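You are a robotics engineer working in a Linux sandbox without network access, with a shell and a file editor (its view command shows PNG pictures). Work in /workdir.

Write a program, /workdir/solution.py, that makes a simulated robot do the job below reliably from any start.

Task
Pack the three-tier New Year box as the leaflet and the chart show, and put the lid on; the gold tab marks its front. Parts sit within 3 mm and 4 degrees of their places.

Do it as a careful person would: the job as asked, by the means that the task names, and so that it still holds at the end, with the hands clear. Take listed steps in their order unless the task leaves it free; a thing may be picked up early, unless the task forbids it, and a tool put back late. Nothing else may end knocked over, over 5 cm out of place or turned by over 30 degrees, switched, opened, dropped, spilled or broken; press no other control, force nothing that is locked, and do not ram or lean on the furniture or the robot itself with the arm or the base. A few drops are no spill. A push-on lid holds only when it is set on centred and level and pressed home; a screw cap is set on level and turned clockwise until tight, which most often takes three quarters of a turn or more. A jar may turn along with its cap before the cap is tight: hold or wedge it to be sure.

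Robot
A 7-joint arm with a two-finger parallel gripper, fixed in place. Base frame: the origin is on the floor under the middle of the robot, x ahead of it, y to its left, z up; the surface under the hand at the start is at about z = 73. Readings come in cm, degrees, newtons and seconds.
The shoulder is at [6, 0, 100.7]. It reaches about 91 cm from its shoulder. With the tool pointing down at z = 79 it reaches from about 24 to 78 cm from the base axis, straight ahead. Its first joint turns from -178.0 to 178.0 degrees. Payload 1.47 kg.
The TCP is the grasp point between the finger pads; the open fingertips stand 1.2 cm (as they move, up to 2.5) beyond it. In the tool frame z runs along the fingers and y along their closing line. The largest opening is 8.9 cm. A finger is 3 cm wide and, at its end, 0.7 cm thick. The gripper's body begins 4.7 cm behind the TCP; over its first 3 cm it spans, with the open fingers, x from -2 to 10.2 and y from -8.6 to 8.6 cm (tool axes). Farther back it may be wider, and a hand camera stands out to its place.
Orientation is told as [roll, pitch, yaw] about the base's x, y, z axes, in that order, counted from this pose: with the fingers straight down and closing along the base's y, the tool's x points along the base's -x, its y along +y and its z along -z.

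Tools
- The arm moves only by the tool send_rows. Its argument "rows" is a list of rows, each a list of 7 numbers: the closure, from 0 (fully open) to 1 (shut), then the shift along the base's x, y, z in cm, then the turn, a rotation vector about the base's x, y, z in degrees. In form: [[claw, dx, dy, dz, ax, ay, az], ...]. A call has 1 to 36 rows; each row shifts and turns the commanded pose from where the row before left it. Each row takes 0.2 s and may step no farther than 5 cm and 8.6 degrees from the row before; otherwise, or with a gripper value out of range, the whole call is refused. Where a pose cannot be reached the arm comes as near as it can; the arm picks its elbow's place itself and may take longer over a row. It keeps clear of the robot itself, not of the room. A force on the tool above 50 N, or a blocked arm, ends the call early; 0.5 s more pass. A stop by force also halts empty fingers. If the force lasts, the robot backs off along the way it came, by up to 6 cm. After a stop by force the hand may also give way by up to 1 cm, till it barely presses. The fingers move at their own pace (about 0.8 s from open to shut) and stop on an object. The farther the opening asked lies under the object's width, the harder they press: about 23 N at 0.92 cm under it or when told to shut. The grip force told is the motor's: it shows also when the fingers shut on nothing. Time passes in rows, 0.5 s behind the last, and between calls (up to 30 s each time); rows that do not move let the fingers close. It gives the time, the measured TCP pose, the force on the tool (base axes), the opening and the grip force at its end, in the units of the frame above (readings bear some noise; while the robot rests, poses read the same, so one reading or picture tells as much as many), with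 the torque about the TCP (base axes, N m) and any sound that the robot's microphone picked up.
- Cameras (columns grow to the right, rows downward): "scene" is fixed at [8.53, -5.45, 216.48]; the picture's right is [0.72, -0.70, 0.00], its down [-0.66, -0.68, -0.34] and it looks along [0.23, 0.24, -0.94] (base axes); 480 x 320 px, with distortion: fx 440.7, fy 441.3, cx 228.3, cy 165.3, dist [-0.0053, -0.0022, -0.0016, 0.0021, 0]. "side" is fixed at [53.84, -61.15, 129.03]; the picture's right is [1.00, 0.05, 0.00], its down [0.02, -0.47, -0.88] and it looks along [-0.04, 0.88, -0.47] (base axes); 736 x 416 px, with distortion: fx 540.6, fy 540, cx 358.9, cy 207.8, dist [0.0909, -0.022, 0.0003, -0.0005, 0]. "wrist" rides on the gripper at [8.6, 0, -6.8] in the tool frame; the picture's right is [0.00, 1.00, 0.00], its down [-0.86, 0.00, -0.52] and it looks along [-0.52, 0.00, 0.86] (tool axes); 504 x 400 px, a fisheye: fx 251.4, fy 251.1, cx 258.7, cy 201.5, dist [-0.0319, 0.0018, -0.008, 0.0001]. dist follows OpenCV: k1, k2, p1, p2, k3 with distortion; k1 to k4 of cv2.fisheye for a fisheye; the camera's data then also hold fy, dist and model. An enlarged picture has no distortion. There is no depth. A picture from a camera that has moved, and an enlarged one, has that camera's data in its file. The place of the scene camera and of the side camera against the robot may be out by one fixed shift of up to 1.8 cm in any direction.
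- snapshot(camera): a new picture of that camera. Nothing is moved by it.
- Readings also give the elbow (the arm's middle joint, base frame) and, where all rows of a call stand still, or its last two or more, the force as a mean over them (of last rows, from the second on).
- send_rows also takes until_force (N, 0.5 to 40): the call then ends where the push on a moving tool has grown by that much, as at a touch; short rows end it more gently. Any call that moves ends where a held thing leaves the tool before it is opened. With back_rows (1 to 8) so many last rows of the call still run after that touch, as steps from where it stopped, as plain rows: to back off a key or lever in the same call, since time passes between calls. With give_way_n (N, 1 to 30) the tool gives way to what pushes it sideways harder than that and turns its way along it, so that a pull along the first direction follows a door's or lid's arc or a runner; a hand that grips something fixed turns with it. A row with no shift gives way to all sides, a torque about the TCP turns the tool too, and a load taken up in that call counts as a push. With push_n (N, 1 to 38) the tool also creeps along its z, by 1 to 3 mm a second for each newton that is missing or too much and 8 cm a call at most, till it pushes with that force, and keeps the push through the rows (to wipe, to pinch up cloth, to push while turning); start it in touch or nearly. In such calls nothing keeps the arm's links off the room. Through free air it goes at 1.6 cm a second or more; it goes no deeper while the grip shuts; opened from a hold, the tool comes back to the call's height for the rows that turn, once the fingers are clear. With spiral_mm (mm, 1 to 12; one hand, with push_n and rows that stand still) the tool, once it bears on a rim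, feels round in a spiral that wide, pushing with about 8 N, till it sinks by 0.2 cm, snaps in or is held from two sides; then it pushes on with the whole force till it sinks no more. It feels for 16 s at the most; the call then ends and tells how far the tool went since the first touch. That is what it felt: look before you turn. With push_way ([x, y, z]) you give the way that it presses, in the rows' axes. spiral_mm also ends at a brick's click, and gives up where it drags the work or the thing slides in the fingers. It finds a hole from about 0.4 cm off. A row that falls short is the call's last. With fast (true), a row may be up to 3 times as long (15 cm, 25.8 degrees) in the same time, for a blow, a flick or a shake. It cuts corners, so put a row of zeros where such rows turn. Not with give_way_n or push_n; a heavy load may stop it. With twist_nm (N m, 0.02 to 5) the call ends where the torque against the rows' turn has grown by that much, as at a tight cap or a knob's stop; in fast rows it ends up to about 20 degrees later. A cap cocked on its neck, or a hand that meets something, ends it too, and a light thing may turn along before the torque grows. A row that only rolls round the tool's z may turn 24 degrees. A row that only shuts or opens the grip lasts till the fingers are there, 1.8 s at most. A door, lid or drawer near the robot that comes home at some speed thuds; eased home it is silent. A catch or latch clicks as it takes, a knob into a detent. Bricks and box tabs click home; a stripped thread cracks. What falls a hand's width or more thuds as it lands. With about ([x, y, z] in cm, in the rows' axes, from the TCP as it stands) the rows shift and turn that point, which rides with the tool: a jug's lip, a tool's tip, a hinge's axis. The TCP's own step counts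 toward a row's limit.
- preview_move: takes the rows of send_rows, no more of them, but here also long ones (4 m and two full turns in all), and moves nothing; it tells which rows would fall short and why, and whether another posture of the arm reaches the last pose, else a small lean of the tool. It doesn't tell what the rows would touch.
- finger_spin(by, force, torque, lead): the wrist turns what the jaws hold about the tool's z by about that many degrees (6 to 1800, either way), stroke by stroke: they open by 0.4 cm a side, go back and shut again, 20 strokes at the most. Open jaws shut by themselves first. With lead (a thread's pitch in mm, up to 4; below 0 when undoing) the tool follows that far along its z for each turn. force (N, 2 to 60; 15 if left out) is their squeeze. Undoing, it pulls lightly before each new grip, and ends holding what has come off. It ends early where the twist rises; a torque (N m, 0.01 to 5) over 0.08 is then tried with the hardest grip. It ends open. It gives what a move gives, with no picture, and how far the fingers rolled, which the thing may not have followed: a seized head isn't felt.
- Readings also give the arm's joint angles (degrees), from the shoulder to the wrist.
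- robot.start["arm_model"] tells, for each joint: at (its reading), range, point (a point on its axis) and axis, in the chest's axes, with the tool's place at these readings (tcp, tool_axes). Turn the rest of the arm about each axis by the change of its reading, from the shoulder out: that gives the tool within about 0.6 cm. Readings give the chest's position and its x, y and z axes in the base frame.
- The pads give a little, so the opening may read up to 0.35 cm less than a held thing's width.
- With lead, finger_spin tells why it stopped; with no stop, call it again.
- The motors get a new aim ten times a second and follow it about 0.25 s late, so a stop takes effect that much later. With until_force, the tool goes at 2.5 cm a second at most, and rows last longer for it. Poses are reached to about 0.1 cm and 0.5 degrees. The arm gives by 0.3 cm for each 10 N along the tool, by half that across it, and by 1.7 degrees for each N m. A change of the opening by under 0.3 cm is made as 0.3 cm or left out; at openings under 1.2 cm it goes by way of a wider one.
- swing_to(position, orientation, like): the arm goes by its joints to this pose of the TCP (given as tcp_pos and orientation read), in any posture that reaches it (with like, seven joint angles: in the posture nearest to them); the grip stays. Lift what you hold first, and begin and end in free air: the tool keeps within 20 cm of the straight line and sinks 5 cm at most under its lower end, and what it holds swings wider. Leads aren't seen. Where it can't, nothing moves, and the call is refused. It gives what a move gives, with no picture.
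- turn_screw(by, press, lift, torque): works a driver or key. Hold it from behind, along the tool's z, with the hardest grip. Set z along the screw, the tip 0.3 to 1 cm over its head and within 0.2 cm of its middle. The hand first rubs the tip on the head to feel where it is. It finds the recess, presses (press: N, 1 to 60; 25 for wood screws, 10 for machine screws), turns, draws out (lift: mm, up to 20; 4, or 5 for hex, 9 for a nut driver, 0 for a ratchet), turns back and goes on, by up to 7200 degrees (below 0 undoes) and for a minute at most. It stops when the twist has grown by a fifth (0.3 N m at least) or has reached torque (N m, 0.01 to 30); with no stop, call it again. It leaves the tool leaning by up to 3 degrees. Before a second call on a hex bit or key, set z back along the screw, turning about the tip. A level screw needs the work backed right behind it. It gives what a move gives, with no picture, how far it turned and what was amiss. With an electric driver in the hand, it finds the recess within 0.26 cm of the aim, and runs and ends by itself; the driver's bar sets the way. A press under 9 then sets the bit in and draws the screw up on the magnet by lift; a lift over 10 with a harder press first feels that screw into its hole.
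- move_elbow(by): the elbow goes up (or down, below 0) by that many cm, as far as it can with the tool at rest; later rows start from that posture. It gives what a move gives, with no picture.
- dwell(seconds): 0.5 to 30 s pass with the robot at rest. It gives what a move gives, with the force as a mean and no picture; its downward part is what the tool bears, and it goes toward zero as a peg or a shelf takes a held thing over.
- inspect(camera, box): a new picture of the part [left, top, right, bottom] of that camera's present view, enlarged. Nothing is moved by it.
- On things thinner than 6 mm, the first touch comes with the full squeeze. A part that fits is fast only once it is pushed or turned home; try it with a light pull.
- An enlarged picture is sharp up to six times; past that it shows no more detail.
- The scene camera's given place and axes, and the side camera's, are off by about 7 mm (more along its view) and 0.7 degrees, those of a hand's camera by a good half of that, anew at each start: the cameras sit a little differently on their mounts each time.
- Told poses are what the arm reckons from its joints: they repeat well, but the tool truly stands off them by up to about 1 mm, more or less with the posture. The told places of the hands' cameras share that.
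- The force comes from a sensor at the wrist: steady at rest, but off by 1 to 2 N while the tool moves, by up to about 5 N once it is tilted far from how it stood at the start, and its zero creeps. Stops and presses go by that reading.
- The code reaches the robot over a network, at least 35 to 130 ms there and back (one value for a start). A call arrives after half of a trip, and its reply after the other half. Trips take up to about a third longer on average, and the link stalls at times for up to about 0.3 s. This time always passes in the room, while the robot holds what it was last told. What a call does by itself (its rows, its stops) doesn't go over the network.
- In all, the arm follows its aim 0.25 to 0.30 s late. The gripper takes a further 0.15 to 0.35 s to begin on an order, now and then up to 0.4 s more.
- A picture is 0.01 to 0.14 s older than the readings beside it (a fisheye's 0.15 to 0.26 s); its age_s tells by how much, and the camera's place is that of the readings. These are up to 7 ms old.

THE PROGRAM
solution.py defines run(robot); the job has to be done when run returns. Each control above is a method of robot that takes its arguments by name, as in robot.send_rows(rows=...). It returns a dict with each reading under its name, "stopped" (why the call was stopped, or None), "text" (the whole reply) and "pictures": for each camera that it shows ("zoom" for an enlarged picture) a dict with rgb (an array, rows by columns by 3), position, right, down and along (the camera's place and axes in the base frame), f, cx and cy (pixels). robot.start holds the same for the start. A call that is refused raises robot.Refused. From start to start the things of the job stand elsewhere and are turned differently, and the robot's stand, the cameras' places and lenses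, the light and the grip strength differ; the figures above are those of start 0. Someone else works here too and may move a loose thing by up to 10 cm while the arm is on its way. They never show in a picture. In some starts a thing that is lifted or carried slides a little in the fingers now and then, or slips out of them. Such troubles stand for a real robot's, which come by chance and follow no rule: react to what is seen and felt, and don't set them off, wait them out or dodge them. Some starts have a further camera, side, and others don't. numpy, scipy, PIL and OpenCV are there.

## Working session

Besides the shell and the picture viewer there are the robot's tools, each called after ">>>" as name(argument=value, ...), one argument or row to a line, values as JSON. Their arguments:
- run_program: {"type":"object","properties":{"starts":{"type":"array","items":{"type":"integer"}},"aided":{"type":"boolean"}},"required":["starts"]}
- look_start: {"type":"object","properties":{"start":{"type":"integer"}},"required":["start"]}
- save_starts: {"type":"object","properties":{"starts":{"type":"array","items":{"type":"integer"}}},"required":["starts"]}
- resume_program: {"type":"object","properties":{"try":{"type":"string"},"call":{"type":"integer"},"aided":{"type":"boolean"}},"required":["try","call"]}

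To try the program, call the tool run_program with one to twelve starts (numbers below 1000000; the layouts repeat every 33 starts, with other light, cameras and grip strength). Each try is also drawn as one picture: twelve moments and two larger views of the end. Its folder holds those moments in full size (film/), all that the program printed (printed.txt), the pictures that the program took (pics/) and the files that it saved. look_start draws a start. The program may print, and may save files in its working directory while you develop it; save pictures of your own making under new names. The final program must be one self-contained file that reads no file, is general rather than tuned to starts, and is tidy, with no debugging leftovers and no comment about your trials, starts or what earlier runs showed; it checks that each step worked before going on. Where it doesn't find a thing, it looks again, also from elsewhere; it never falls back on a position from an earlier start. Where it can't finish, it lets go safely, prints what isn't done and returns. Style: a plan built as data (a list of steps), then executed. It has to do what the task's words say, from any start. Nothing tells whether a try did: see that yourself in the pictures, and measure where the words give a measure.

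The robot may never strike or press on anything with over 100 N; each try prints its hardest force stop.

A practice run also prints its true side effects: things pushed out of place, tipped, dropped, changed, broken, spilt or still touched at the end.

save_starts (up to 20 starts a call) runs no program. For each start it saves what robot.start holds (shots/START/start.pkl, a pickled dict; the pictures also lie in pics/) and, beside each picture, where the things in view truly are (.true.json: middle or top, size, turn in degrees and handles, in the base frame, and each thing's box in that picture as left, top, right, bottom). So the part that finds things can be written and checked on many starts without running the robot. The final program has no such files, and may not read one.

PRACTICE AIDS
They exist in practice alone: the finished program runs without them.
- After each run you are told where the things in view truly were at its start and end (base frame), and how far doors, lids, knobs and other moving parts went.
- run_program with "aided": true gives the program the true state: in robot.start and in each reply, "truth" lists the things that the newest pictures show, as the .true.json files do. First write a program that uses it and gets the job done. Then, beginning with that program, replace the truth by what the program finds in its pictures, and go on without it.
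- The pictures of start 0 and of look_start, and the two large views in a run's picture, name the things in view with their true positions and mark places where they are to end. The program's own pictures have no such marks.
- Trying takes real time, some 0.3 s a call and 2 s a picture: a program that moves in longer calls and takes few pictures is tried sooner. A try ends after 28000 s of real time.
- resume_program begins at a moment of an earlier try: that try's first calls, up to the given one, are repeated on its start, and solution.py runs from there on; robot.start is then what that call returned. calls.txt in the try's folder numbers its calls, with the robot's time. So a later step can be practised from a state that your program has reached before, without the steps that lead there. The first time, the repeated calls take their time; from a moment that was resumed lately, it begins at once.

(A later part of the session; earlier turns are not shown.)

>>> run_program(
  starts=[0,2,4,5,7,8,10,13,14,17,20,22],
  aided=true,
)

```text
start 0: the program ran to its end; ended at 357 s after 224 calls; force stops 0; side effects: none; picture: runs/016_start0/film.png
truly, at the start (base frame, cm): footed bottom tier middle [45.3, 32.3, 76.5], turned 129.0 degrees; lacquer tier middle [24.7, 42.2, 75.9], turned -49.0 degrees; lacquer tier middle [41.5, 57.5, 75.9], turned -44.0 degrees; lacquer lid middle [28.1, 74.2, 74.6], turned -29.0 degrees; long divider middle [17.4, 59.7, 75.6], turned -49.0 degrees; long divider middle [15.2, 57.7, 75.6], turned -49.0 degrees; long divider middle [12.9, 55.7, 75.6], turned -49.0 degrees; long divider middle [10.7, 53.7, 75.6], turned -49.0 degrees; long divider middle [8.4, 51.7, 75.6], turned -49.0 degrees; short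 divider middle [6.0, 49.9, 75.6], turned -49.0 degrees; taro cup middle [82.1, 7.2, 75.8], turned -40.0 degrees; carrot cup middle [74.9, 15.1, 75.8], turned -50.0 degrees; lotus root cup middle [40.8, 11.1, 74.8], turned 72.0 degrees; kelp roll cup middle [79.7, 0.5, 75.4], turned 147.0 degrees; black bean cup middle [33.3, 22.6, 74.8], turned -164.0 degrees; chestnut cup middle [71.0, 33.3, 74.8], turned 170.0 degrees
truly, at the end (base frame, cm): footed bottom tier middle [45.2, 32.2, 76.5], turned 128.0 degrees; lacquer tier middle [24.7, 42.2, 75.9], turned -49.0 degrees; lacquer tier middle [41.5, 57.5, 75.9], turned -44.0 degrees; lacquer lid middle [28.1, 74.2, 74.6], turned -29.0 degrees; long divider middle [17.3, 59.9, 75.6], turned -49.0 degrees; long divider middle [15.2, 57.6, 75.6], turned -49.0 degrees; long divider middle [12.9, 55.7, 75.6], turned -49.0 degrees; long divider middle [10.7, 53.7, 75.6], turned -49.0 degrees; long divider middle [8.4, 51.7, 75.6], turned -49.0 degrees; short divider middle [6.0, 49.9, 75.6], turned -49.0 degrees; taro cup middle [82.1, 7.2, 75.8], turned -40.0 degrees; carrot cup middle [74.9, 15.1, 75.8], turned -50.0 degrees; lotus root cup middle [40.8, 11.1, 74.8], turned 72.0 degrees; kelp roll cup middle [79.7, 0.5, 75.4], turned 147.0 degrees; black bean cup middle [33.3, 22.6, 74.8], turned -164.0 degrees; chestnut cup middle [71.0, 33.3, 74.8], turned 170.0 degrees

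start 2: the program ran to its end; ended at 1050 s after 505 calls; force stops 0; side effects: none; picture: runs/016_start2/film.png
truly, at the start (base frame, cm): footed bottom tier middle [44.4, 39.6, 76.5], turned -45.0 degrees; lacquer tier middle [22.1, 44.8, 75.9], turned -45.0 degrees; lacquer tier middle [38.0, 59.9, 75.9], turned -44.0 degrees; lacquer lid middle [22.4, 73.7, 74.6], turned -39.0 degrees; long divider middle [14.2, 62.9, 75.6], turned -48.0 degrees; long divider middle [11.9, 60.9, 75.6], turned -48.0 degrees; long divider middle [9.7, 58.9, 75.6], turned -48.0 degrees; long divider middle [7.4, 56.9, 75.6], turned -48.0 degrees; long divider middle [5.2, 54.9, 75.6], turned -48.0 degrees; short divider middle [2.8, 53.1, 75.6], turned -48.0 degrees; taro cup middle [84.3, 24.0, 74.8], turned -25.0 degrees; carrot cup middle [62.8, 45.4, 74.8], turned 20.0 degrees; lotus root cup middle [69.6, 26.3, 75.8], turned 138.0 degrees; kelp roll cup middle [62.0, 21.3, 75.8], turned -179.0 degrees; black bean cup middle [37.9, 23.8, 74.8], turned -123.0 degrees; chestnut cup middle [45.7, 12.2, 74.8], turned -163.0 degrees
truly, at the end (base frame, cm): footed bottom tier middle [44.4, 39.6, 76.5], turned -45.0 degrees; lacquer tier middle [44.7, 40.0, 82.3], turned -45.0 degrees; lacquer tier middle [44.7, 40.1, 87.5], turned -45.0 degrees; lacquer lid middle [44.8, 40.1, 91.4], turned -45.0 degrees; long divider middle [44.7, 39.9, 76.9], turned -45.0 degrees; long divider middle [44.7, 40.1, 82.1], turned -45.0 degrees; long divider middle [44.7, 40.2, 87.3], turned -45.0 degrees; long divider middle [44.6, 39.9, 76.9], turned -135.0 degrees; long divider middle [44.7, 40.1, 82.1], turned -135.0 degrees; short divider middle [42.4, 37.9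, 87.3], turned 45.0 degrees; taro cup middle [44.7, 45.3, 76.9], turned 52.0 degrees; carrot cup middle [50.1, 40.0, 76.9], turned -25.0 degrees; lotus root cup middle [39.4, 39.9, 76.9], turned -163.0 degrees; kelp roll cup middle [44.8, 34.6, 76.9], turned 166.0 degrees; black bean cup middle [44.6, 45.6, 82.1], turned -49.0 degrees; chestnut cup middle [50.1, 40.1, 82.1], turned -179.0 degrees

start 4: the program ran to its end; ended at 894 s after 500 calls; force stops 0; side effects: none; picture: runs/016_start4/film.png
truly, at the start (base frame, cm): footed bottom tier middle [55.0, 5.7, 76.5], turned -88.0 degrees; lacquer tier middle [40.9, 25.7, 75.9], turned -5.0 degrees; lacquer tier middle [62.7, 25.5, 75.9], turned -11.0 degrees; lacquer lid middle [62.9, 48.9, 74.6], turned -84.0 degrees; long divider middle [49.9, 43.4, 75.6], turned -88.0 degrees; long divider middle [46.9, 43.3, 75.6], turned -88.0 degrees; long divider middle [43.9, 43.2, 75.6], turned -88.0 degrees; long divider middle [40.9, 43.1, 75.6], turned -88.0 degrees; long divider middle [37.9, 43.0, 75.6], turned -88.0 degrees; short divider middle [34.9, 43.1, 75.6], turned -88.0 degrees; taro cup middle [63.1, -33.9, 75.8], turned -42.0 degrees; carrot cup middle [38.9, 0.0, 74.8], turned -22.0 degrees; lotus root cup middle [51.2, -16.0, 75.8], turned 82.0 degrees; kelp roll cup middle [35.3, -34.4, 74.8], turned -100.0 degrees; black bean cup middle [51.1, -7.7, 75.8], turned -6.0 degrees; chestnut cup middle [69.7, 4.6, 74.8], turned 109.0 degrees
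truly, at the end (base frame, cm): footed bottom tier middle [55.0, 5.7, 76.5], turned -88.0 degrees; lacquer tier middle [55.4, 5.7, 82.3], turned 1.0 degrees; lacquer tier middle [62.7, 25.5, 75.9], turned -11.0 degrees; lacquer lid middle [62.9, 48.9, 74.6], turned -84.0 degrees; long divider middle [55.4, 5.7, 76.9], turned -88.0 degrees; long divider middle [55.4, 5.7, 82.1], turned -89.0 degrees; long divider middle [43.8, 43.2, 75.6], turned -89.0 degrees; long divider middle [55.5, 5.7, 76.9], turned -178.0 degrees; long divider middle [54.8, 8.5, 84.2], turned 177.0 degrees; short divider middle [34.8, 43.1, 75.6], turned -88.0 degrees; taro cup middle [59.0, 9.7, 76.9], turned 35.0 degrees; carrot cup middle [59.3, 2.2, 76.9], turned 12.0 degrees; lotus root cup middle [51.6, 9.3, 76.9], turned 159.0 degrees; kelp roll cup middle [51.8, 1.8, 76.9], turned -9.0 degrees; black bean cup middle [49.2, -25.8, 75.8], turned 39.0 degrees; chestnut cup middle [57.7, -27.1, 75.8], turned 79.0 degrees

start 5: the program ran to its end; ended at 414 s after 233 calls; force stops 0; side effects: none; picture: runs/016_start5/film.png
truly, at the start (base frame, cm): footed bottom tier middle [50.9, 1.8, 76.5], turned -84.0 degrees; lacquer tier middle [42.3, 21.0, 75.9], turned -90.0 degrees; lacquer tier middle [60.7, 21.1, 75.9], turned -88.0 degrees; lacquer lid middle [60.4, 39.4, 74.6], turned -90.0 degrees; long divider middle [49.0, 39.6, 75.6], turned -84.0 degrees; long divider middle [46.0, 39.3, 75.6], turned -84.0 degrees; long divider middle [43.0, 39.0, 75.6], turned -84.0 degrees; long divider middle [40.1, 38.6, 75.6], turned -84.0 degrees; long divider middle [37.1, 38.3, 75.6], turned -84.0 degrees; short divider middle [34.1, 38.2, 75.6], turned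 -84.0 degrees; taro cup middle [57.9, -39.8, 75.8], turned -110.0 degrees; carrot cup middle [64.3, -15.3, 75.8], turned 78.0 degrees; lotus root cup middle [38.3, -43.6, 75.4], turned -41.0 degrees; kelp roll cup middle [70.4, -22.3, 74.8], turned 177.0 degrees; black bean cup middle [56.0, -18.3, 75.8], turned -149.0 degrees; chestnut cup middle [70.3, -1.8, 74.8], turned -176.0 degrees
truly, at the end (base frame, cm): footed bottom tier middle [50.9, 1.8, 76.5], turned -84.0 degrees; lacquer tier middle [42.3, 21.0, 75.9], turned -90.0 degrees; lacquer tier middle [60.7, 21.1, 75.9], turned -88.0 degrees; lacquer lid middle [60.4, 39.4, 74.6], turned -90.0 degrees; long divider middle [51.3, 1.8, 76.9], turned 96.0 degrees; long divider middle [46.0, 39.3, 75.6], turned -84.0 degrees; long divider middle [43.0, 39.0, 75.6], turned -84.0 degrees; long divider middle [51.3, 1.9, 76.9], turned -175.0 degrees; long divider middle [37.1, 38.3, 75.6], turned -84.0 degrees; short divider middle [34.1, 38.2, 75.6], turned -84.0 degrees; taro cup middle [54.6, 5.9, 76.9], turned -30.0 degrees; carrot cup middle [55.5, -1.7, 76.9], turned 54.0 degrees; lotus root cup middle [38.3, -43.6, 75.4], turned -41.0 degrees; kelp roll cup middle [70.4, -22.3, 74.8], turned 177.0 degrees; black bean cup middle [56.0, -18.3, 75.8], turned -149.0 degrees; chestnut cup middle [70.3, -1.8, 74.8], turned -176.0 degrees

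start 7: the program ran to its end; ended at 512 s after 286 calls; force stops 0; side effects: none; picture: runs/016_start7/film.png
truly, at the start (base frame, cm): footed bottom tier middle [37.7, 15.5, 76.5], turned 105.0 degrees; lacquer tier middle [36.2, 37.8, 75.9], turned -91.0 degrees; lacquer tier middle [55.8, 36.0, 75.9], turned -90.0 degrees; lacquer lid middle [58.1, 54.8, 74.6], turned 91.0 degrees; long divider middle [45.8, 55.1, 75.6], turned -91.0 degrees; long divider middle [42.8, 55.2, 75.6], turned -91.0 degrees; long divider middle [39.8, 55.2, 75.6], turned -91.0 degrees; long divider middle [36.8, 55.3, 75.6], turned -91.0 degrees; long divider middle [33.8, 55.4, 75.6], turned -91.0 degrees; short divider middle [30.8, 55.6, 75.6], turned -91.0 degrees; taro cup middle [47.9, -39.5, 74.8], turned 83.0 degrees; carrot cup middle [61.6, -12.5, 75.4], turned -67.0 degrees; lotus root cup middle [46.1, -26.5, 75.8], turned 8.0 degrees; kelp roll cup middle [62.7, 0.9, 74.8], turned 178.0 degrees; black bean cup middle [35.7, -8.0, 75.8], turned -38.0 degrees; chestnut cup middle [57.9, 12.5, 74.8], turned 165.0 degrees
truly, at the end (base frame, cm): footed bottom tier middle [37.7, 15.5, 76.5], turned 105.0 degrees; lacquer tier middle [36.2, 37.8, 75.9], turned -91.0 degrees; lacquer tier middle [55.8, 36.0, 75.9], turned -90.0 degrees; lacquer lid middle [58.1, 54.8, 74.6], turned 91.0 degrees; long divider middle [37.3, 15.4, 76.9], turned -75.0 degrees; long divider middle [42.8, 55.2, 75.6], turned -91.0 degrees; long divider middle [39.8, 55.2, 75.6], turned -91.0 degrees; long divider middle [37.3, 15.4, 76.9], turned -165.0 degrees; long divider middle [33.8, 55.4, 75.6], turned -91.0 degrees; short divider middle [30.8, 55.6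, 75.6], turned -91.0 degrees; taro cup middle [34.7, 10.9, 76.9], turned -173.0 degrees; carrot cup middle [32.8, 18.2, 76.9], turned 6.0 degrees; lotus root cup middle [42.0, 12.8, 76.9], turned 98.0 degrees; kelp roll cup middle [62.7, 0.9, 74.8], turned 178.0 degrees; black bean cup middle [35.7, -8.0, 75.8], turned -38.0 degrees; chestnut cup middle [57.9, 12.5, 74.8], turned 165.0 degrees

start 8: the program ran to its end; ended at 1075 s after 513 calls; force stops 0; side effects: none; picture: runs/016_start8/film.png
truly, at the start (base frame, cm): footed bottom tier middle [46.4, 32.2, 76.5], turned -49.0 degrees; lacquer tier middle [20.4, 36.9, 75.9], turned -49.0 degrees; lacquer tier middle [34.7, 48.7, 75.9], turned -130.0 degrees; lacquer lid middle [23.4, 67.1, 74.6], turned 37.0 degrees; long divider middle [13.1, 58.9, 75.6], turned -45.0 degrees; long divider middle [11.0, 56.8, 75.6], turned -45.0 degrees; long divider middle [8.8, 54.7, 75.6], turned -45.0 degrees; long divider middle [6.7, 52.6, 75.6], turned -45.0 degrees; long divider middle [4.6, 50.5, 75.6], turned -45.0 degrees; short divider middle [2.3, 48.5, 75.6], turned -45.0 degrees; taro cup middle [89.3, 5.0, 74.8], turned -91.0 degrees; carrot cup middle [72.1, 14.5, 75.8], turned -45.0 degrees; lotus root cup middle [29.8, 26.8, 74.8], turned 133.0 degrees; kelp roll cup middle [51.5, -2.2, 74.8], turned -178.0 degrees; black bean cup middle [51.0, 10.7, 75.8], turned 31.0 degrees; chestnut cup middle [67.4, 5.6, 75.8], turned -107.0 degrees
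truly, at the end (base frame, cm): footed bottom tier middle [46.4, 32.2, 76.5], turned -49.0 degrees; lacquer tier middle [46.7, 32.6, 87.5], turned -49.0 degrees; lacquer tier middle [46.7, 32.5, 82.3], turned -139.0 degrees; lacquer lid middle [46.7, 32.6, 91.4], turned 41.0 degrees; long divider middle [46.7, 32.5, 76.9], turned 131.0 degrees; long divider middle [46.8, 32.5, 82.1], turned 131.0 degrees; long divider middle [46.8, 32.6, 87.3], turned 131.0 degrees; long divider middle [46.7, 32.5, 76.9], turned -139.0 degrees; long divider middle [46.7, 32.5, 82.1], turned -139.0 degrees; short divider middle [44.4, 30.5, 87.3], turned 41.0 degrees; taro cup middle [47.1, 37.8, 76.9], turned 68.0 degrees; carrot cup middle [52.1, 32.1, 76.9], turned -64.0 degrees; lotus root cup middle [41.4, 32.9, 76.9], turned 114.0 degrees; kelp roll cup middle [46.5, 27.1, 76.9], turned 178.0 degrees; black bean cup middle [47.1, 37.9, 82.1], turned 96.0 degrees; chestnut cup middle [52.0, 32.0, 82.1], turned -140.0 degrees

start 10: the program ran to its end; ended at 1046 s after 504 calls; force stops 0; side effects: none; picture: runs/016_start10/film.png
truly, at the start (base frame, cm): footed bottom tier middle [42.0, 37.8, 76.5], turned -44.0 degrees; lacquer tier middle [21.0, 47.5, 75.9], turned -46.0 degrees; lacquer tier middle [36.8, 59.8, 75.9], turned -53.0 degrees; lacquer lid middle [23.2, 74.9, 74.6], turned -51.0 degrees; long divider middle [12.7, 64.0, 75.6], turned -42.0 degrees; long divider middle [10.6, 61.8, 75.6], turned -42.0 degrees; long divider middle [8.6, 59.6, 75.6], turned -42.0 degrees; long divider middle [6.6, 57.4, 75.6], turned -42.0 degrees; long divider middle [4.6, 55.1, 75.6], turned -42.0 degrees; short divider middle [2.4, 53.0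, 75.6], turned -42.0 degrees; taro cup middle [60.3, 43.5, 74.8], turned 123.0 degrees; carrot cup middle [36.8, 21.1, 74.8], turned -89.0 degrees; lotus root cup middle [49.7, 51.8, 74.8], turned -167.0 degrees; kelp roll cup middle [83.9, 5.5, 74.8], turned -16.0 degrees; black bean cup middle [69.3, -2.7, 75.3], turned 2.0 degrees; chestnut cup middle [51.4, 4.4, 74.8], turned -178.0 degrees
truly, at the end (base frame, cm): footed bottom tier middle [42.0, 37.8, 76.5], turned -44.0 degrees; lacquer tier middle [42.3, 38.0, 82.3], turned -45.0 degrees; lacquer tier middle [42.3, 38.1, 87.5], turned -45.0 degrees; lacquer lid middle [42.4, 38.1, 91.4], turned -45.0 degrees; long divider middle [42.3, 38.0, 76.9], turned -44.0 degrees; long divider middle [42.3, 38.0, 82.1], turned -45.0 degrees; long divider middle [42.4, 38.1, 87.3], turned -45.0 degrees; long divider middle [42.3, 38.1, 76.9], turned -134.0 degrees; long divider middle [42.3, 38.0, 82.1], turned -135.0 degrees; short divider middle [40.0, 35.8, 87.3], turned 45.0 degrees; taro cup middle [42.2, 43.4, 76.9], turned 169.0 degrees; carrot cup middle [47.7, 38.1, 76.9], turned -120.0 degrees; lotus root cup middle [36.9, 38.1, 76.9], turned -167.0 degrees; kelp roll cup middle [42.6, 32.7, 76.9], turned -30.0 degrees; black bean cup middle [42.3, 43.4, 82.1], turned 91.0 degrees; chestnut cup middle [47.7, 38.0, 82.1], turned -177.0 degrees

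start 13: the program ran to its end; ended at 1214 s after 603 calls; force stops 0; side effects: none; picture: runs/016_start13/film.png
truly, at the start (base frame, cm): footed bottom tier middle [45.0, 39.4, 76.5], turned -42.0 degrees; lacquer tier middle [20.5, 46.3, 75.9], turned -38.0 degrees; lacquer tier middle [35.8, 58.8, 75.9], turned -47.0 degrees; lacquer lid middle [19.8, 74.9, 74.6], turned -37.0 degrees; long divider middle [11.9, 64.0, 75.6], turned -45.0 degrees; long divider middle [9.8, 61.9, 75.6], turned -45.0 degrees; long divider middle [7.7, 59.8, 75.6], turned -45.0 degrees; long divider middle [5.5, 57.7, 75.6], turned -45.0 degrees; long divider middle [3.4, 55.6, 75.6], turned -45.0 degrees; short divider middle [1.1, 53.6, 75.6], turned -45.0 degrees; taro cup middle [63.6, -5.8, 75.5], turned -127.0 degrees; carrot cup middle [70.3, 20.3, 75.8], turned -68.0 degrees; lotus root cup middle [34.0, 27.1, 74.8], turned -104.0 degrees; kelp roll cup middle [78.5, 14.3, 75.8], turned 64.0 degrees; black bean cup middle [80.2, 3.1, 74.8], turned -64.0 degrees; chestnut cup middle [43.2, 14.6, 75.4], turned -50.0 degrees
truly, at the end (base frame, cm): footed bottom tier middle [45.0, 39.4, 76.5], turned -42.0 degrees; lacquer tier middle [45.3, 39.7, 82.3], turned -42.0 degrees; lacquer tier middle [45.3, 39.8, 87.5], turned -42.0 degrees; lacquer lid middle [45.4, 39.8, 91.4], turned -42.0 degrees; long divider middle [45.3, 39.8, 76.9], turned 138.0 degrees; long divider middle [45.3, 39.7, 82.1], turned 138.0 degrees; long divider middle [45.3, 39.8, 87.3], turned 138.0 degrees; long divider middle [45.3, 39.7, 76.9], turned -132.0 degrees; long divider middle [45.3, 39.7, 82.1], turned -132.0 degrees; short divider middle [43.2, 37.4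, 87.3], turned 48.0 degrees; taro cup middle [45.1, 45.1, 76.9], turned -36.0 degrees; carrot cup middle [50.8, 39.9, 76.9], turned -81.0 degrees; lotus root cup middle [40.0, 39.5, 76.9], turned -56.0 degrees; kelp roll cup middle [45.8, 34.5, 76.9], turned 53.0 degrees; black bean cup middle [45.1, 44.9, 82.1], turned 29.0 degrees; chestnut cup middle [50.7, 40.0, 82.1], turned -64.0 degrees

start 14: the program ran to its end; ended at 956 s after 487 calls; force stops 0; side effects: none; picture: runs/016_start14/film.png
truly, at the start (base frame, cm): footed bottom tier middle [51.7, -4.3, 76.5], turned -92.0 degrees; lacquer tier middle [35.1, 17.1, 75.9], turned -91.0 degrees; lacquer tier middle [56.0, 18.3, 75.9], turned -76.0 degrees; lacquer lid middle [57.7, 41.2, 74.6], turned 167.0 degrees; long divider middle [44.3, 37.9, 75.6], turned -87.0 degrees; long divider middle [41.3, 37.8, 75.6], turned -87.0 degrees; long divider middle [38.3, 37.6, 75.6], turned -87.0 degrees; long divider middle [35.3, 37.4, 75.6], turned -87.0 degrees; long divider middle [32.3, 37.3, 75.6], turned -87.0 degrees; short divider middle [29.3, 37.3, 75.6], turned -87.0 degrees; taro cup middle [50.3, -28.8, 75.8], turned 14.0 degrees; carrot cup middle [68.1, -18.3, 74.8], turned -72.0 degrees; lotus root cup middle [35.5, -21.1, 75.8], turned 99.0 degrees; kelp roll cup middle [66.0, -45.0, 74.8], turned 51.0 degrees; black bean cup middle [33.1, -5.1, 74.8], turned -59.0 degrees; chestnut cup middle [28.5, -16.0, 74.8], turned 164.0 degrees
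truly, at the end (base frame, cm): footed bottom tier middle [51.7, -4.3, 76.5], turned -92.0 degrees; lacquer tier middle [52.0, -4.4, 82.3], turned -92.0 degrees; lacquer tier middle [52.1, -4.4, 87.5], turned -92.0 degrees; lacquer lid middle [57.7, 41.2, 74.6], turned 167.0 degrees; long divider middle [52.1, -4.4, 76.9], turned 88.0 degrees; long divider middle [52.0, -4.4, 82.1], turned 88.0 degrees; long divider middle [52.0, -4.4, 87.3], turned 88.0 degrees; long divider middle [52.1, -4.4, 76.9], turned 178.0 degrees; long divider middle [52.1, -4.4, 82.1], turned 178.0 degrees; short divider middle [46.5, 13.6, 74.8], turned -33.0 degrees; taro cup middle [56.0, -0.7, 76.9], turned 83.0 degrees; carrot cup middle [55.8, -8.3, 76.9], turned -59.0 degrees; lotus root cup middle [48.5, -0.5, 76.9], turned 172.0 degrees; kelp roll cup middle [48.3, -8.0, 76.9], turned 28.0 degrees; black bean cup middle [55.9, -0.7, 82.1], turned 29.0 degrees; chestnut cup middle [55.8, -8.4, 82.1], turned 149.0 degrees

start 17: the program ran to its end; ended at 1070 s after 505 calls; force stops 0; side effects: none; picture: runs/016_start17/film.png
truly, at the start (base frame, cm): footed bottom tier middle [59.3, 5.3, 76.5], turned -89.0 degrees; lacquer tier middle [46.9, 26.0, 75.9], turned 168.0 degrees; lacquer tier middle [65.8, 26.0, 75.9], turned -90.0 degrees; lacquer lid middle [68.3, 43.6, 74.6], turned -180.0 degrees; long divider middle [55.0, 48.8, 75.6], turned -82.0 degrees; long divider middle [52.0, 48.4, 75.6], turned -82.0 degrees; long divider middle [49.0, 48.0, 75.6], turned -82.0 degrees; long divider middle [46.0, 47.6, 75.6], turned -82.0 degrees; long divider middle [43.1, 47.2, 75.6], turned -82.0 degrees; short divider middle [40.1, 47.0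, 75.6], turned -82.0 degrees; taro cup middle [48.7, -8.2, 75.8], turned 110.0 degrees; carrot cup middle [59.8, -35.2, 75.8], turned -27.0 degrees; lotus root cup middle [40.0, -9.3, 74.8], turned 156.0 degrees; kelp roll cup middle [76.7, -17.3, 74.8], turned -151.0 degrees; black bean cup middle [59.9, -28.0, 75.8], turned 86.0 degrees; chestnut cup middle [41.8, 5.3, 74.8], turned -48.0 degrees
truly, at the end (base frame, cm): footed bottom tier middle [59.3, 5.3, 76.5], turned -89.0 degrees; lacquer tier middle [59.7, 5.3, 87.5], turned -179.0 degrees; lacquer tier middle [59.7, 5.3, 82.3], turned -89.0 degrees; lacquer lid middle [59.7, 5.2, 91.4], turned -179.0 degrees; long divider middle [59.7, 5.3, 76.9], turned -89.0 degrees; long divider middle [59.6, 5.3, 82.1], turned -89.0 degrees; long divider middle [59.7, 5.3, 87.3], turned -89.0 degrees; long divider middle [59.6, 5.2, 76.9], turned -179.0 degrees; long divider middle [59.6, 5.3, 82.1], turned -179.0 degrees; short divider middle [56.6, 5.3, 87.3], turned 1.0 degrees; taro cup middle [63.4, 9.2, 76.9], turned 155.0 degrees; carrot cup middle [63.6, 1.7, 76.9], turned 79.0 degrees; lotus root cup middle [56.0, 9.1, 76.9], turned -144.0 degrees; kelp roll cup middle [56.1, 1.6, 76.9], turned -91.0 degrees; black bean cup middle [63.3, 9.2, 82.1], turned 162.0 degrees; chestnut cup middle [63.5, 1.7, 82.1], turned -62.0 degrees

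start 20: the program ran to its end; ended at 1167 s after 581 calls; force stops 0; side effects: none; picture: runs/016_start20/film.png
truly, at the start (base frame, cm): footed bottom tier middle [49.8, -10.9, 76.5], turned -88.0 degrees; lacquer tier middle [35.7, 9.6, 75.9], turned -81.0 degrees; lacquer tier middle [57.1, 9.7, 75.9], turned -80.0 degrees; lacquer lid middle [60.7, 36.3, 74.6], turned -177.0 degrees; long divider middle [47.9, 28.1, 75.6], turned -90.0 degrees; long divider middle [44.9, 28.1, 75.6], turned -90.0 degrees; long divider middle [41.9, 28.1, 75.6], turned -90.0 degrees; long divider middle [38.9, 28.1, 75.6], turned -90.0 degrees; long divider middle [35.9, 28.1, 75.6], turned -90.0 degrees; short divider middle [32.9, 28.3, 75.6], turned -90.0 degrees; taro cup middle [42.1, -24.8, 75.8], turned 160.0 degrees; carrot cup middle [66.7, -60.7, 74.8], turned -1.0 degrees; lotus root cup middle [30.9, -11.8, 74.8], turned -56.0 degrees; kelp roll cup middle [29.7, -37.4, 74.8], turned 108.0 degrees; black bean cup middle [51.6, -49.5, 75.8], turned 69.0 degrees; chestnut cup middle [54.6, -41.0, 75.8], turned 169.0 degrees
truly, at the end (base frame, cm): footed bottom tier middle [49.8, -10.9, 76.5], turned -88.0 degrees; lacquer tier middle [50.2, -10.8, 82.3], turned -88.0 degrees; lacquer tier middle [50.2, -10.8, 87.5], turned -88.0 degrees; lacquer lid middle [50.2, -10.8, 91.4], turned -178.0 degrees; long divider middle [50.2, -10.8, 76.9], turned 92.0 degrees; long divider middle [50.2, -10.8, 82.1], turned 92.0 degrees; long divider middle [50.2, -10.8, 87.3], turned 92.0 degrees; long divider middle [50.3, -10.8, 76.9], turned -178.0 degrees; long divider middle [50.3, -10.9, 82.1], turned -178.0 degrees; short divider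 middle [47.0, -10.9, 87.3], turned 2.0 degrees; taro cup middle [53.9, -7.1, 76.9], turned -168.0 degrees; carrot cup middle [54.1, -14.7, 76.9], turned 53.0 degrees; lotus root cup middle [46.5, -7.4, 76.9], turned -69.0 degrees; kelp roll cup middle [46.6, -14.9, 76.9], turned 124.0 degrees; black bean cup middle [53.9, -7.1, 82.1], turned 71.0 degrees; chestnut cup middle [54.1, -14.6, 82.1], turned 171.0 degrees

start 22: the program ran to its end; ended at 1141 s after 537 calls; force stops 0; side effects: none; picture: runs/016_start22/film.png
truly, at the start (base frame, cm): footed bottom tier middle [39.2, 33.6, 76.5], turned -46.0 degrees; lacquer tier middle [18.6, 41.2, 75.9], turned -45.0 degrees; lacquer tier middle [33.4, 55.8, 75.9], turned -44.0 degrees; lacquer lid middle [17.6, 69.1, 74.6], turned -34.0 degrees; long divider middle [11.4, 57.8, 75.6], turned -48.0 degrees; long divider middle [9.1, 55.8, 75.6], turned -48.0 degrees; long divider middle [6.9, 53.8, 75.6], turned -48.0 degrees; long divider middle [4.7, 51.8, 75.6], turned -48.0 degrees; long divider middle [2.4, 49.8, 75.6], turned -48.0 degrees; short divider middle [0.1, 47.9, 75.6], turned -48.0 degrees; taro cup middle [72.5, 26.6, 74.8], turned 21.0 degrees; carrot cup middle [59.4, 40.0, 74.8], turned -123.0 degrees; lotus root cup middle [70.4, -8.7, 74.8], turned 50.0 degrees; kelp roll cup middle [78.6, 15.1, 75.5], turned -100.0 degrees; black bean cup middle [27.9, 24.1, 74.8], turned 29.0 degrees; chestnut cup middle [78.3, -1.2, 74.8], turned -118.0 degrees
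truly, at the end (base frame, cm): footed bottom tier middle [39.2, 33.6, 76.5], turned -46.0 degrees; lacquer tier middle [39.5, 33.9, 82.3], turned -46.0 degrees; lacquer tier middle [39.5, 33.9, 87.5], turned -47.0 degrees; lacquer lid middle [39.5, 33.9, 91.4], turned -47.0 degrees; long divider middle [39.6, 33.8, 76.9], turned -46.0 degrees; long divider middle [39.5, 33.9, 82.1], turned -46.0 degrees; long divider middle [39.6, 33.8, 87.3], turned -47.0 degrees; long divider middle [39.6, 33.9, 76.9], turned -136.0 degrees; long divider middle [39.5, 33.9, 82.1], turned -136.0 degrees; short divider middle [37.2, 31.6, 87.3], turned 43.0 degrees; taro cup middle [39.6, 39.2, 76.9], turned 124.0 degrees; carrot cup middle [44.9, 33.8, 76.9], turned -125.0 degrees; lotus root cup middle [34.2, 33.9, 76.9], turned 154.0 degrees; kelp roll cup middle [39.6, 28.5, 76.9], turned -120.0 degrees; black bean cup middle [39.7, 39.3, 82.1], turned -62.0 degrees; chestnut cup middle [44.9, 33.8, 82.1], turned -120.0 degrees
```

```bash
cd /workdir; ls; ls runs | tail -20; wc -l src/*
```

```text
__pycache__
dev
pics
runs
shots
solution.py
src
src_old
src_old2
start0
view
014_start20
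014_start22
014_start4
014_start5
014_start7
014_start8
015_start1
015_start9
016_start0
016_start10
016_start13
016_start14
016_start17
016_start2
016_start20
016_start22
016_start4
016_start5
016_start7
016_start8
   26 src/00_head.py
  104 src/10_geometry.py
   89 src/20_arm.py
  174 src/30_camera.py
  130 src/35_edges.py
  309 src/40_parts.py
  107 src/50_room.py
  122 src/60_hand.py
  117 src/70_finder.py
  196 src/80_packer.py
   42 src/90_plan.py
 1416 total
```

```bash
cd /workdir; cat src/00_head.py src/10_geometry.py src/20_arm.py src/30_camera.py
```

```text
"""Packs the three-tier New Year box. Lengths are in cm, angles in degrees, forces in N."""
import copy
import itertools
import math
from dataclasses import dataclass

import cv2
import numpy as np
from scipy import ndimage
from scipy.optimize import least_squares, linear_sum_assignment
from scipy.spatial.transform import Rotation

TABLE = 73.0
SHOULDER = np.array([6.0, 0.0, 100.7])


class Trouble(Exception):
    """Something did not work, and may work at another go."""


class NotThere(Trouble):
    """A part is not where it was last seen."""


class Dropped(NotThere):
    """The held part has left the fingers."""
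# ---------------------------------------------------------------- geometry

UP = np.array([0.0, 0.0, 1.0])
FINGERS_DOWN = np.diag([1.0, -1.0, -1.0])


def wrap(angle, period=360.0):
    return (angle + period / 2) % period - period / 2


def toward(angle):
    return np.array([math.cos(math.radians(angle)), math.sin(math.radians(angle)), 0.0])


def bearing(vector):
    return math.degrees(math.atan2(vector[1], vector[0]))


def turn(vector):
    return Rotation.from_rotvec(np.array(vector, float), degrees=True).as_matrix()


def turn_of(matrix):
    return Rotation.from_matrix(matrix).as_rotvec(degrees=True)


def frame(position=(0, 0, 0), axes=None, yaw=0.0):
    pose = np.eye(4)
    pose[:3, :3] = turn(UP * yaw) if axes is None else axes
    pose[:3, 3] = position
    return pose


def carry(pose, points):
    return np.asarray(points, float) @ pose[:3, :3].T + pose[:3, 3]


def shifted(pose, shift):
    return frame(pose[:3, 3] + shift, pose[:3, :3])


def raised(pose, height):
    return shifted(pose, UP * max(0.0, height - pose[2, 3]))


def turned(pose, yaw):
    return pose @ frame(yaw=yaw)


def nudged(pose, step):
    """The pose moved by a shift and a turn, both in its own axes."""
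    return pose @ frame(step[:3], turn(step[3:]))


def yaw_of(pose):
    return bearing(pose[:3, 0])


def tilt_of(pose):
    return math.degrees(math.acos(min(1.0, abs(pose[2, 2]))))


def apart(a, b):
    return math.hypot(a[0] - b[0], a[1] - b[1])


def angle_between(a, b):
    return float(np.linalg.norm(turn_of(a[:3, :3].T @ b[:3, :3])))


def backed(hand, by):
    """A hand pose moved level, away from its camera's side."""
    return shifted(hand, -toward(heading_and_lean(hand)[0]) * by)


def hand_at(position, heading, lean=(0, 0, 0)):
    """A hand pose: its camera stands toward heading, and lean turns it from the vertical."""
    return frame(position, turn(lean) @ turn(UP * heading) @ FINGERS_DOWN)


def lean_toward(direction, angle):
    """The lean that swings the fingertips toward a direction."""
    return toward(direction - 90) * angle


def heading_and_lean(hand):
    axis = np.cross(-UP, hand[:3, 2])
    lean = axis / max(np.linalg.norm(axis), 1e-9) * tilt_of(hand)
    return bearing(turn(-lean) @ hand[:3, 0]), lean


def corners(low, high):
    return np.array(list(itertools.product(*zip(low, high))), float)


def skin(blocks, spacing=0.6):
    """Points all over the faces of some blocks."""
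    points = []
    for low, high in blocks:
        grid = np.stack(np.meshgrid(*[np.linspace(a, b, 2 + int(abs(b - a) / spacing)) for a, b in zip(low, high)]), -1)
        outer = np.ones(grid.shape[:3], bool)
        outer[1:-1, 1:-1, 1:-1] = False
        points.append(grid[outer])
    return np.concatenate(points)
# ---------------------------------------------------------------- arm

WIDEST = 8.88
READ_AXES = np.diag([-1.0, 1.0, -1.0])


def azimuth(position):
    return bearing(np.asarray(position) - SHOULDER)


def polar(hand):
    """Azimuth, radius, height, wrist roll and lean of a hand pose, as seen from the shoulder."""
    heading, lean = heading_and_lean(hand)
    angle = azimuth(hand[:3, 3])
    return np.r_[angle, apart(hand[:3, 3], SHOULDER), hand[2, 3], wrap(angle - heading), turn(-UP * angle) @ lean]


def from_polar(state):
    angle, radius, height, roll = state[:4]
    position = SHOULDER * [1, 1, 0] + toward(angle) * radius + UP * height
    return hand_at(position, angle - roll, turn(UP * angle) @ state[4:])


class Arm:
    """Moves the hand and keeps its latest readings."""

    def __init__(self, robot):
        self.robot = robot
        self.claw = 0.0
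        self.read(robot.start)

    def read(self, reply):
        axes = Rotation.from_euler("xyz", reply["orientation"], degrees=True).as_matrix()
        self.pose = frame(reply["tcp_pos"], axes @ READ_AXES)
        self.gap = reply["finger_gap"]
        self.force = np.array(reply["contact_force"], float)
        self.moment = np.array(reply["moment"], float)
        self.joints = reply["joint angles"]
        self.stopped = reply["stopped"]

    def follow(self, poses, rest=1, **options):
        """Goes through the poses, a row for each. Tells whether it got through unstopped."""
        rows, last = [], self.pose
        for pose in list(poses) + [poses[-1]] * rest:
            step = np.r_[pose[:3, 3] - last[:3, 3], turn_of(pose[:3, :3] @ last[:3, :3].T)]
            pieces = max(1, math.ceil(np.linalg.norm(step[:3]) / 4.9), math.ceil(np.linalg.norm(step[3:]) / 8.5))
            rows += [[self.claw] + [float(v) for v in step / pieces]] * pieces
            last = pose
        for first in range(0, len(rows), 36):
            self.read(self.robot.send_rows(rows=rows[first:first + 36], **options))
            if self.stopped:
                return False
        return True

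    def line(self, goal, pace=3.0, start=None):
        """Poses on the straight way to the goal, pace apart."""
        start = self.pose if start is None else start
        shift, spin = goal[:3, 3] - start[:3, 3], turn_of(goal[:3, :3] @ start[:3, :3].T)
        count = max(1, math.ceil(np.linalg.norm(shift) / pace), math.ceil(np.linalg.norm(spin) / min(8.0, 5 * pace)))
        return [frame(start[:3, 3] + shift * k / count, turn(spin * k / count) @ start[:3, :3]) for k in range(1, count + 1)]

    def arc(self, goal, pace=4.0, start=None):
        """Poses on a way to the goal that keeps away from the shoulder, and the wrist off its stop."""
        start = self.pose if start is None else start
        a, b = polar(start), polar(goal)
        length = math.hypot(math.radians(b[0] - a[0]) * max(a[1], b[1]), *(b[1:3] - a[1:3]))
        spin = abs(b[0] - b[3] - a[0] + a[3]) + np.linalg.norm(b[4:] - a[4:])
        count, poses = max(1, math.ceil(length / pace), math.ceil(spin / 8.0)), []
        for share in np.arange(1, count + 1) / count:
            state, chord = a + (b - a) * share, start[:3, 3] + (goal[:3, 3] - start[:3, 3]) * share
            state[:2] = azimuth(chord), max(apart(chord, SHOULDER), min(a[1], b[1], 45.0))
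            poses.append(from_polar(state))
        return poses

    def set_opening(self, opening):
        """Sets the opening that the next rows ask for."""
        self.claw = float(np.clip(1 - opening / WIDEST, 0, 1))

    def move_fingers(self, opening):
        self.set_opening(opening)
        self.follow([self.pose], rest=0)

    def square_up(self):
        """Swings to a high pose with the elbow on top."""
        angle = azimuth(self.pose[:3, 3])
        pose = from_polar(np.r_[angle, 45, 105, 0, 0, 0, 0])
        orientation = Rotation.from_matrix(pose[:3, :3] @ READ_AXES).as_euler("xyz", degrees=True)
        self.read(self.robot.swing_to(position=pose[:3, 3].tolist(), orientation=orientation.tolist(),
                                      like=[angle, 0, 0, 105, 0, 75, 0]))
# ---------------------------------------------------------------- pictures


def fingertip(gap):
    """How far the fingertips stand beyond the TCP at an opening."""
    return float(np.interp(gap, [0.0, 2.0, 3.5, 4.9, 6.5, 7.8, WIDEST], [2.5, 2.48, 2.4, 2.25, 1.95, 1.6, 1.2]))


def finger_blocks(gap):
    """Pad, back rib and knuckle of each finger, as opposite corners in the hand's axes."""
    tip, half = fingertip(gap), gap / 2
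    blocks = [((-1.6, half, tip - 4.1), (1.6, half + 0.7, tip)),
              ((-0.8, half + 0.7, tip - 4.4), (0.8, half + 1.4, tip - 0.85)),
              ((-1.7, half, -7.0), (1.7, half + 4.2, tip - 4.3))]
    return [(np.multiply(low, (1, side, 1)), np.multiply(high, (1, side, 1))) for low, high in blocks for side in (1, -1)]


class View:
    """A picture of the hand camera, with the place that it was taken from."""

    def __init__(self, picture, hand, gap, camera):
        self.rgb = picture["rgb"].astype(np.float32)
        self.focus = np.array([picture["f"], picture.get("fy", picture["f"])])
        self.middle = np.array([picture["cx"], picture["cy"]])
        self.bend = picture["dist"] if picture.get("model") == "fisheye" else None
        self.axes = hand[:3, :3].T @ np.c_[picture["right"], picture["down"], picture["along"]]
        self.hand, self.gap, self.camera = hand, gap, camera
        self.clear = self.outside_hand()

    @property
    def pose(self):
        return self.hand @ frame(self.camera.seat + self.camera.error[:3], turn(self.camera.error[3:]) @ self.axes)

    @property
    def eye(self):
        return self.pose[:3, 3]

    def project(self, points):
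        pose = self.pose
        local = (np.asarray(points, float) - pose[:3, 3]) @ pose[:3, :3]
        if self.bend is None:
            return local[..., :2] / np.maximum(local[..., 2:], 0.3) * self.focus + self.middle
        across = np.maximum(np.linalg.norm(local[..., :2], axis=-1, keepdims=True), 1e-9)
        angle = np.minimum(np.arctan2(across, local[..., 2:]), 1.3)
        bent = angle * np.polyval(np.r_[self.bend[::-1], 1.0], angle ** 2)
        return local[..., :2] / across * bent * self.focus + self.middle

    def outline(self, points):
        """The pixels that a convex body covers."""
        mask = np.zeros(self.rgb.shape[:2], np.uint8)
        hull = cv2.convexHull(np.clip(self.project(points), -3000, 3000).round().astype(np.int32))
        return cv2.fillConvexPoly(mask, hull, 1) > 0

    def outside_hand(self):
        """The pixels that show the room, not the hand or the lens's dark edge."""
        clear = np.ones(self.rgb.shape[:2], bool)
        for low, high in finger_blocks(self.gap):
            low, high = np.minimum(low, high) - 0.25, np.maximum(low, high) + 0.25
            clear &= ~self.outline(carry(self.hand, corners(low, high)))
        if self.bend is not None:
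            rows, columns = np.indices(clear.shape)
            clear &= (np.hypot(columns - self.middle[0], rows - self.middle[1]) < 0.93 * self.focus[0]) & (rows < 360)
        return clear

    def without(self, points):
        """This view less the pixels that a convex body covers."""
        view = copy.copy(self)
        view.clear = self.clear & ~self.outline(points)
        return view

    def read(self, pixels, layer):
        shape = pixels.shape[:-1]
        pixels = pixels.reshape(-1, shape[-1], 2).astype(np.float32)
        values = cv2.remap(layer, pixels[..., 0], pixels[..., 1], cv2.INTER_LINEAR)
        return values.reshape(shape + layer.shape[2:])

    def logs(self, points):
        """The log colours that this view shows at some points."""
        return np.log(self.read(self.project(points), self.rgb) + 10)


class Camera:
    """The hand camera and what is known of its seat on the hand."""

    def __init__(self, robot, arm):
        self.robot, self.arm = robot, arm
        picture = robot.start["pictures"]["wrist"]
        self.seat = carry(np.linalg.inv(arm.pose), picture["position"])
        self.error = np.zeros(6)
        self.first = View(picture, arm.pose, arm.gap, self)

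    def wide(self):
        return View(self.robot.snapshot(camera="wrist")["pictures"]["wrist"], self.arm.pose, self.arm.gap, self)

    def close(self, points):
        """An enlarged picture round the points."""
        in_hand = carry(np.linalg.inv(self.arm.pose), points)
        pixels = self.first.project(carry(self.first.hand, in_hand))
        limits = np.array(self.first.rgb.shape[1::-1])
        half = np.clip(np.ptp(pixels, axis=0).max() / 2, 40, limits.min() / 2 - 1)
        middle = np.clip((pixels.min(0) + pixels.max(0)) / 2, half, limits - half - 1)
        box = [int(v) for v in np.r_[middle - half, middle + half]]
        return View(self.robot.inspect(camera="wrist", box=box)["pictures"]["zoom"], self.arm.pose, self.arm.gap, self)


class Sheet:
    """A square of a plane, in cells, that pictures are laid out on."""

    def __init__(self, pose, half, cell):
        steps = np.arange(-round(half / cell), round(half / cell) + 1) * cell
        x, y = np.meshgrid(steps, steps)
        self.cell, self.points = cell, carry(pose, np.stack([x, y, 0 * x], -1))
        self.pose, self.half = pose, steps[-1]

    def distance_from(self, position):
        return np.linalg.norm(self.points[..., :2] - position[:2], axis=-1)

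    def laid_out(self, views):
        """The log colours of the views on this sheet, each cell mostly from the view that looks straightest at it."""
        total, weights = np.zeros(self.points.shape), np.zeros(self.points.shape[:2])
        for view in views:
            pixels, rays = view.project(self.points), self.points - view.eye
            inside = view.read(pixels, cv2.distanceTransform(view.clear.astype(np.uint8), cv2.DIST_L2, 3))
            weight = (np.abs(rays @ self.pose[:3, 2]) / np.linalg.norm(rays, axis=-1)) ** 24 * np.minimum(inside / 8, 1)
            total += weight[..., None] * np.log(view.read(pixels, view.rgb) + 10)
            weights += weight
        unseen = weights < 1e-12
        nearest = tuple(ndimage.distance_transform_edt(unseen, return_distances=False, return_indices=True))
        return (total / np.maximum(weights, 1e-12)[..., None]).astype(np.float32)[nearest]

    def best_places(self, layers, stencil, yaws, allowed, count=1, spacing=4.0):
        """Scores and poses of the allowed places where a stencil matches the layers best."""
        grid = Sheet(frame(), min(11.0, self.half), self.cell).points
        scores = []
        for yaw in yaws:
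            local = grid @ turn(UP * yaw)
            weights = stencil(local[..., 0], local[..., 1])
            scores.append(sum(filtered(layer, weight) for layer, weight in zip(layers, weights)))
        best, places = np.where(allowed, np.max(scores, axis=0), -np.inf), []
        for _ in range(count):
            row, column = np.unravel_index(best.argmax(), best.shape)
            yaw = yaws[int(np.argmax([score[row, column] for score in scores]))]
            places.append((float(best[row, column]), frame(self.points[row, column], self.pose[:3, :3] @ turn(UP * yaw))))
            best[self.distance_from(self.points[row, column]) < spacing] = -np.inf
        return places


def filtered(layer, weights):
    return cv2.filter2D(layer, -1, np.float32(weights))


def mean_over(region):
    return region / region.sum()


def redness(logs):
    return logs[..., 0] - logs[..., 1]


def yellowness(logs):
    return logs[..., 1] - logs[..., 2]


def tones(logs):
    return np.stack([logs[..., 1], redness(logs), yellowness(logs)], -1)


def slopes(logs, cell, blur):
    """The colour gradient's strength (0 to 1) and its direction, as cosine and sine of twice the angle."""
    smooth = tones(cv2.GaussianBlur(logs, (0, 0), blur / cell)) * np.float32([1.0, 1.5, 1.5])
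    down, right = np.gradient(smooth, cell, axis=(0, 1))
    energy = (right ** 2 + down ** 2).sum(-1)
    parts = energy, (right ** 2 - down ** 2).sum(-1), 2 * (right * down).sum(-1)
    return [np.float32(part / (energy + 0.004 / blur ** 2)) for part in parts]
```

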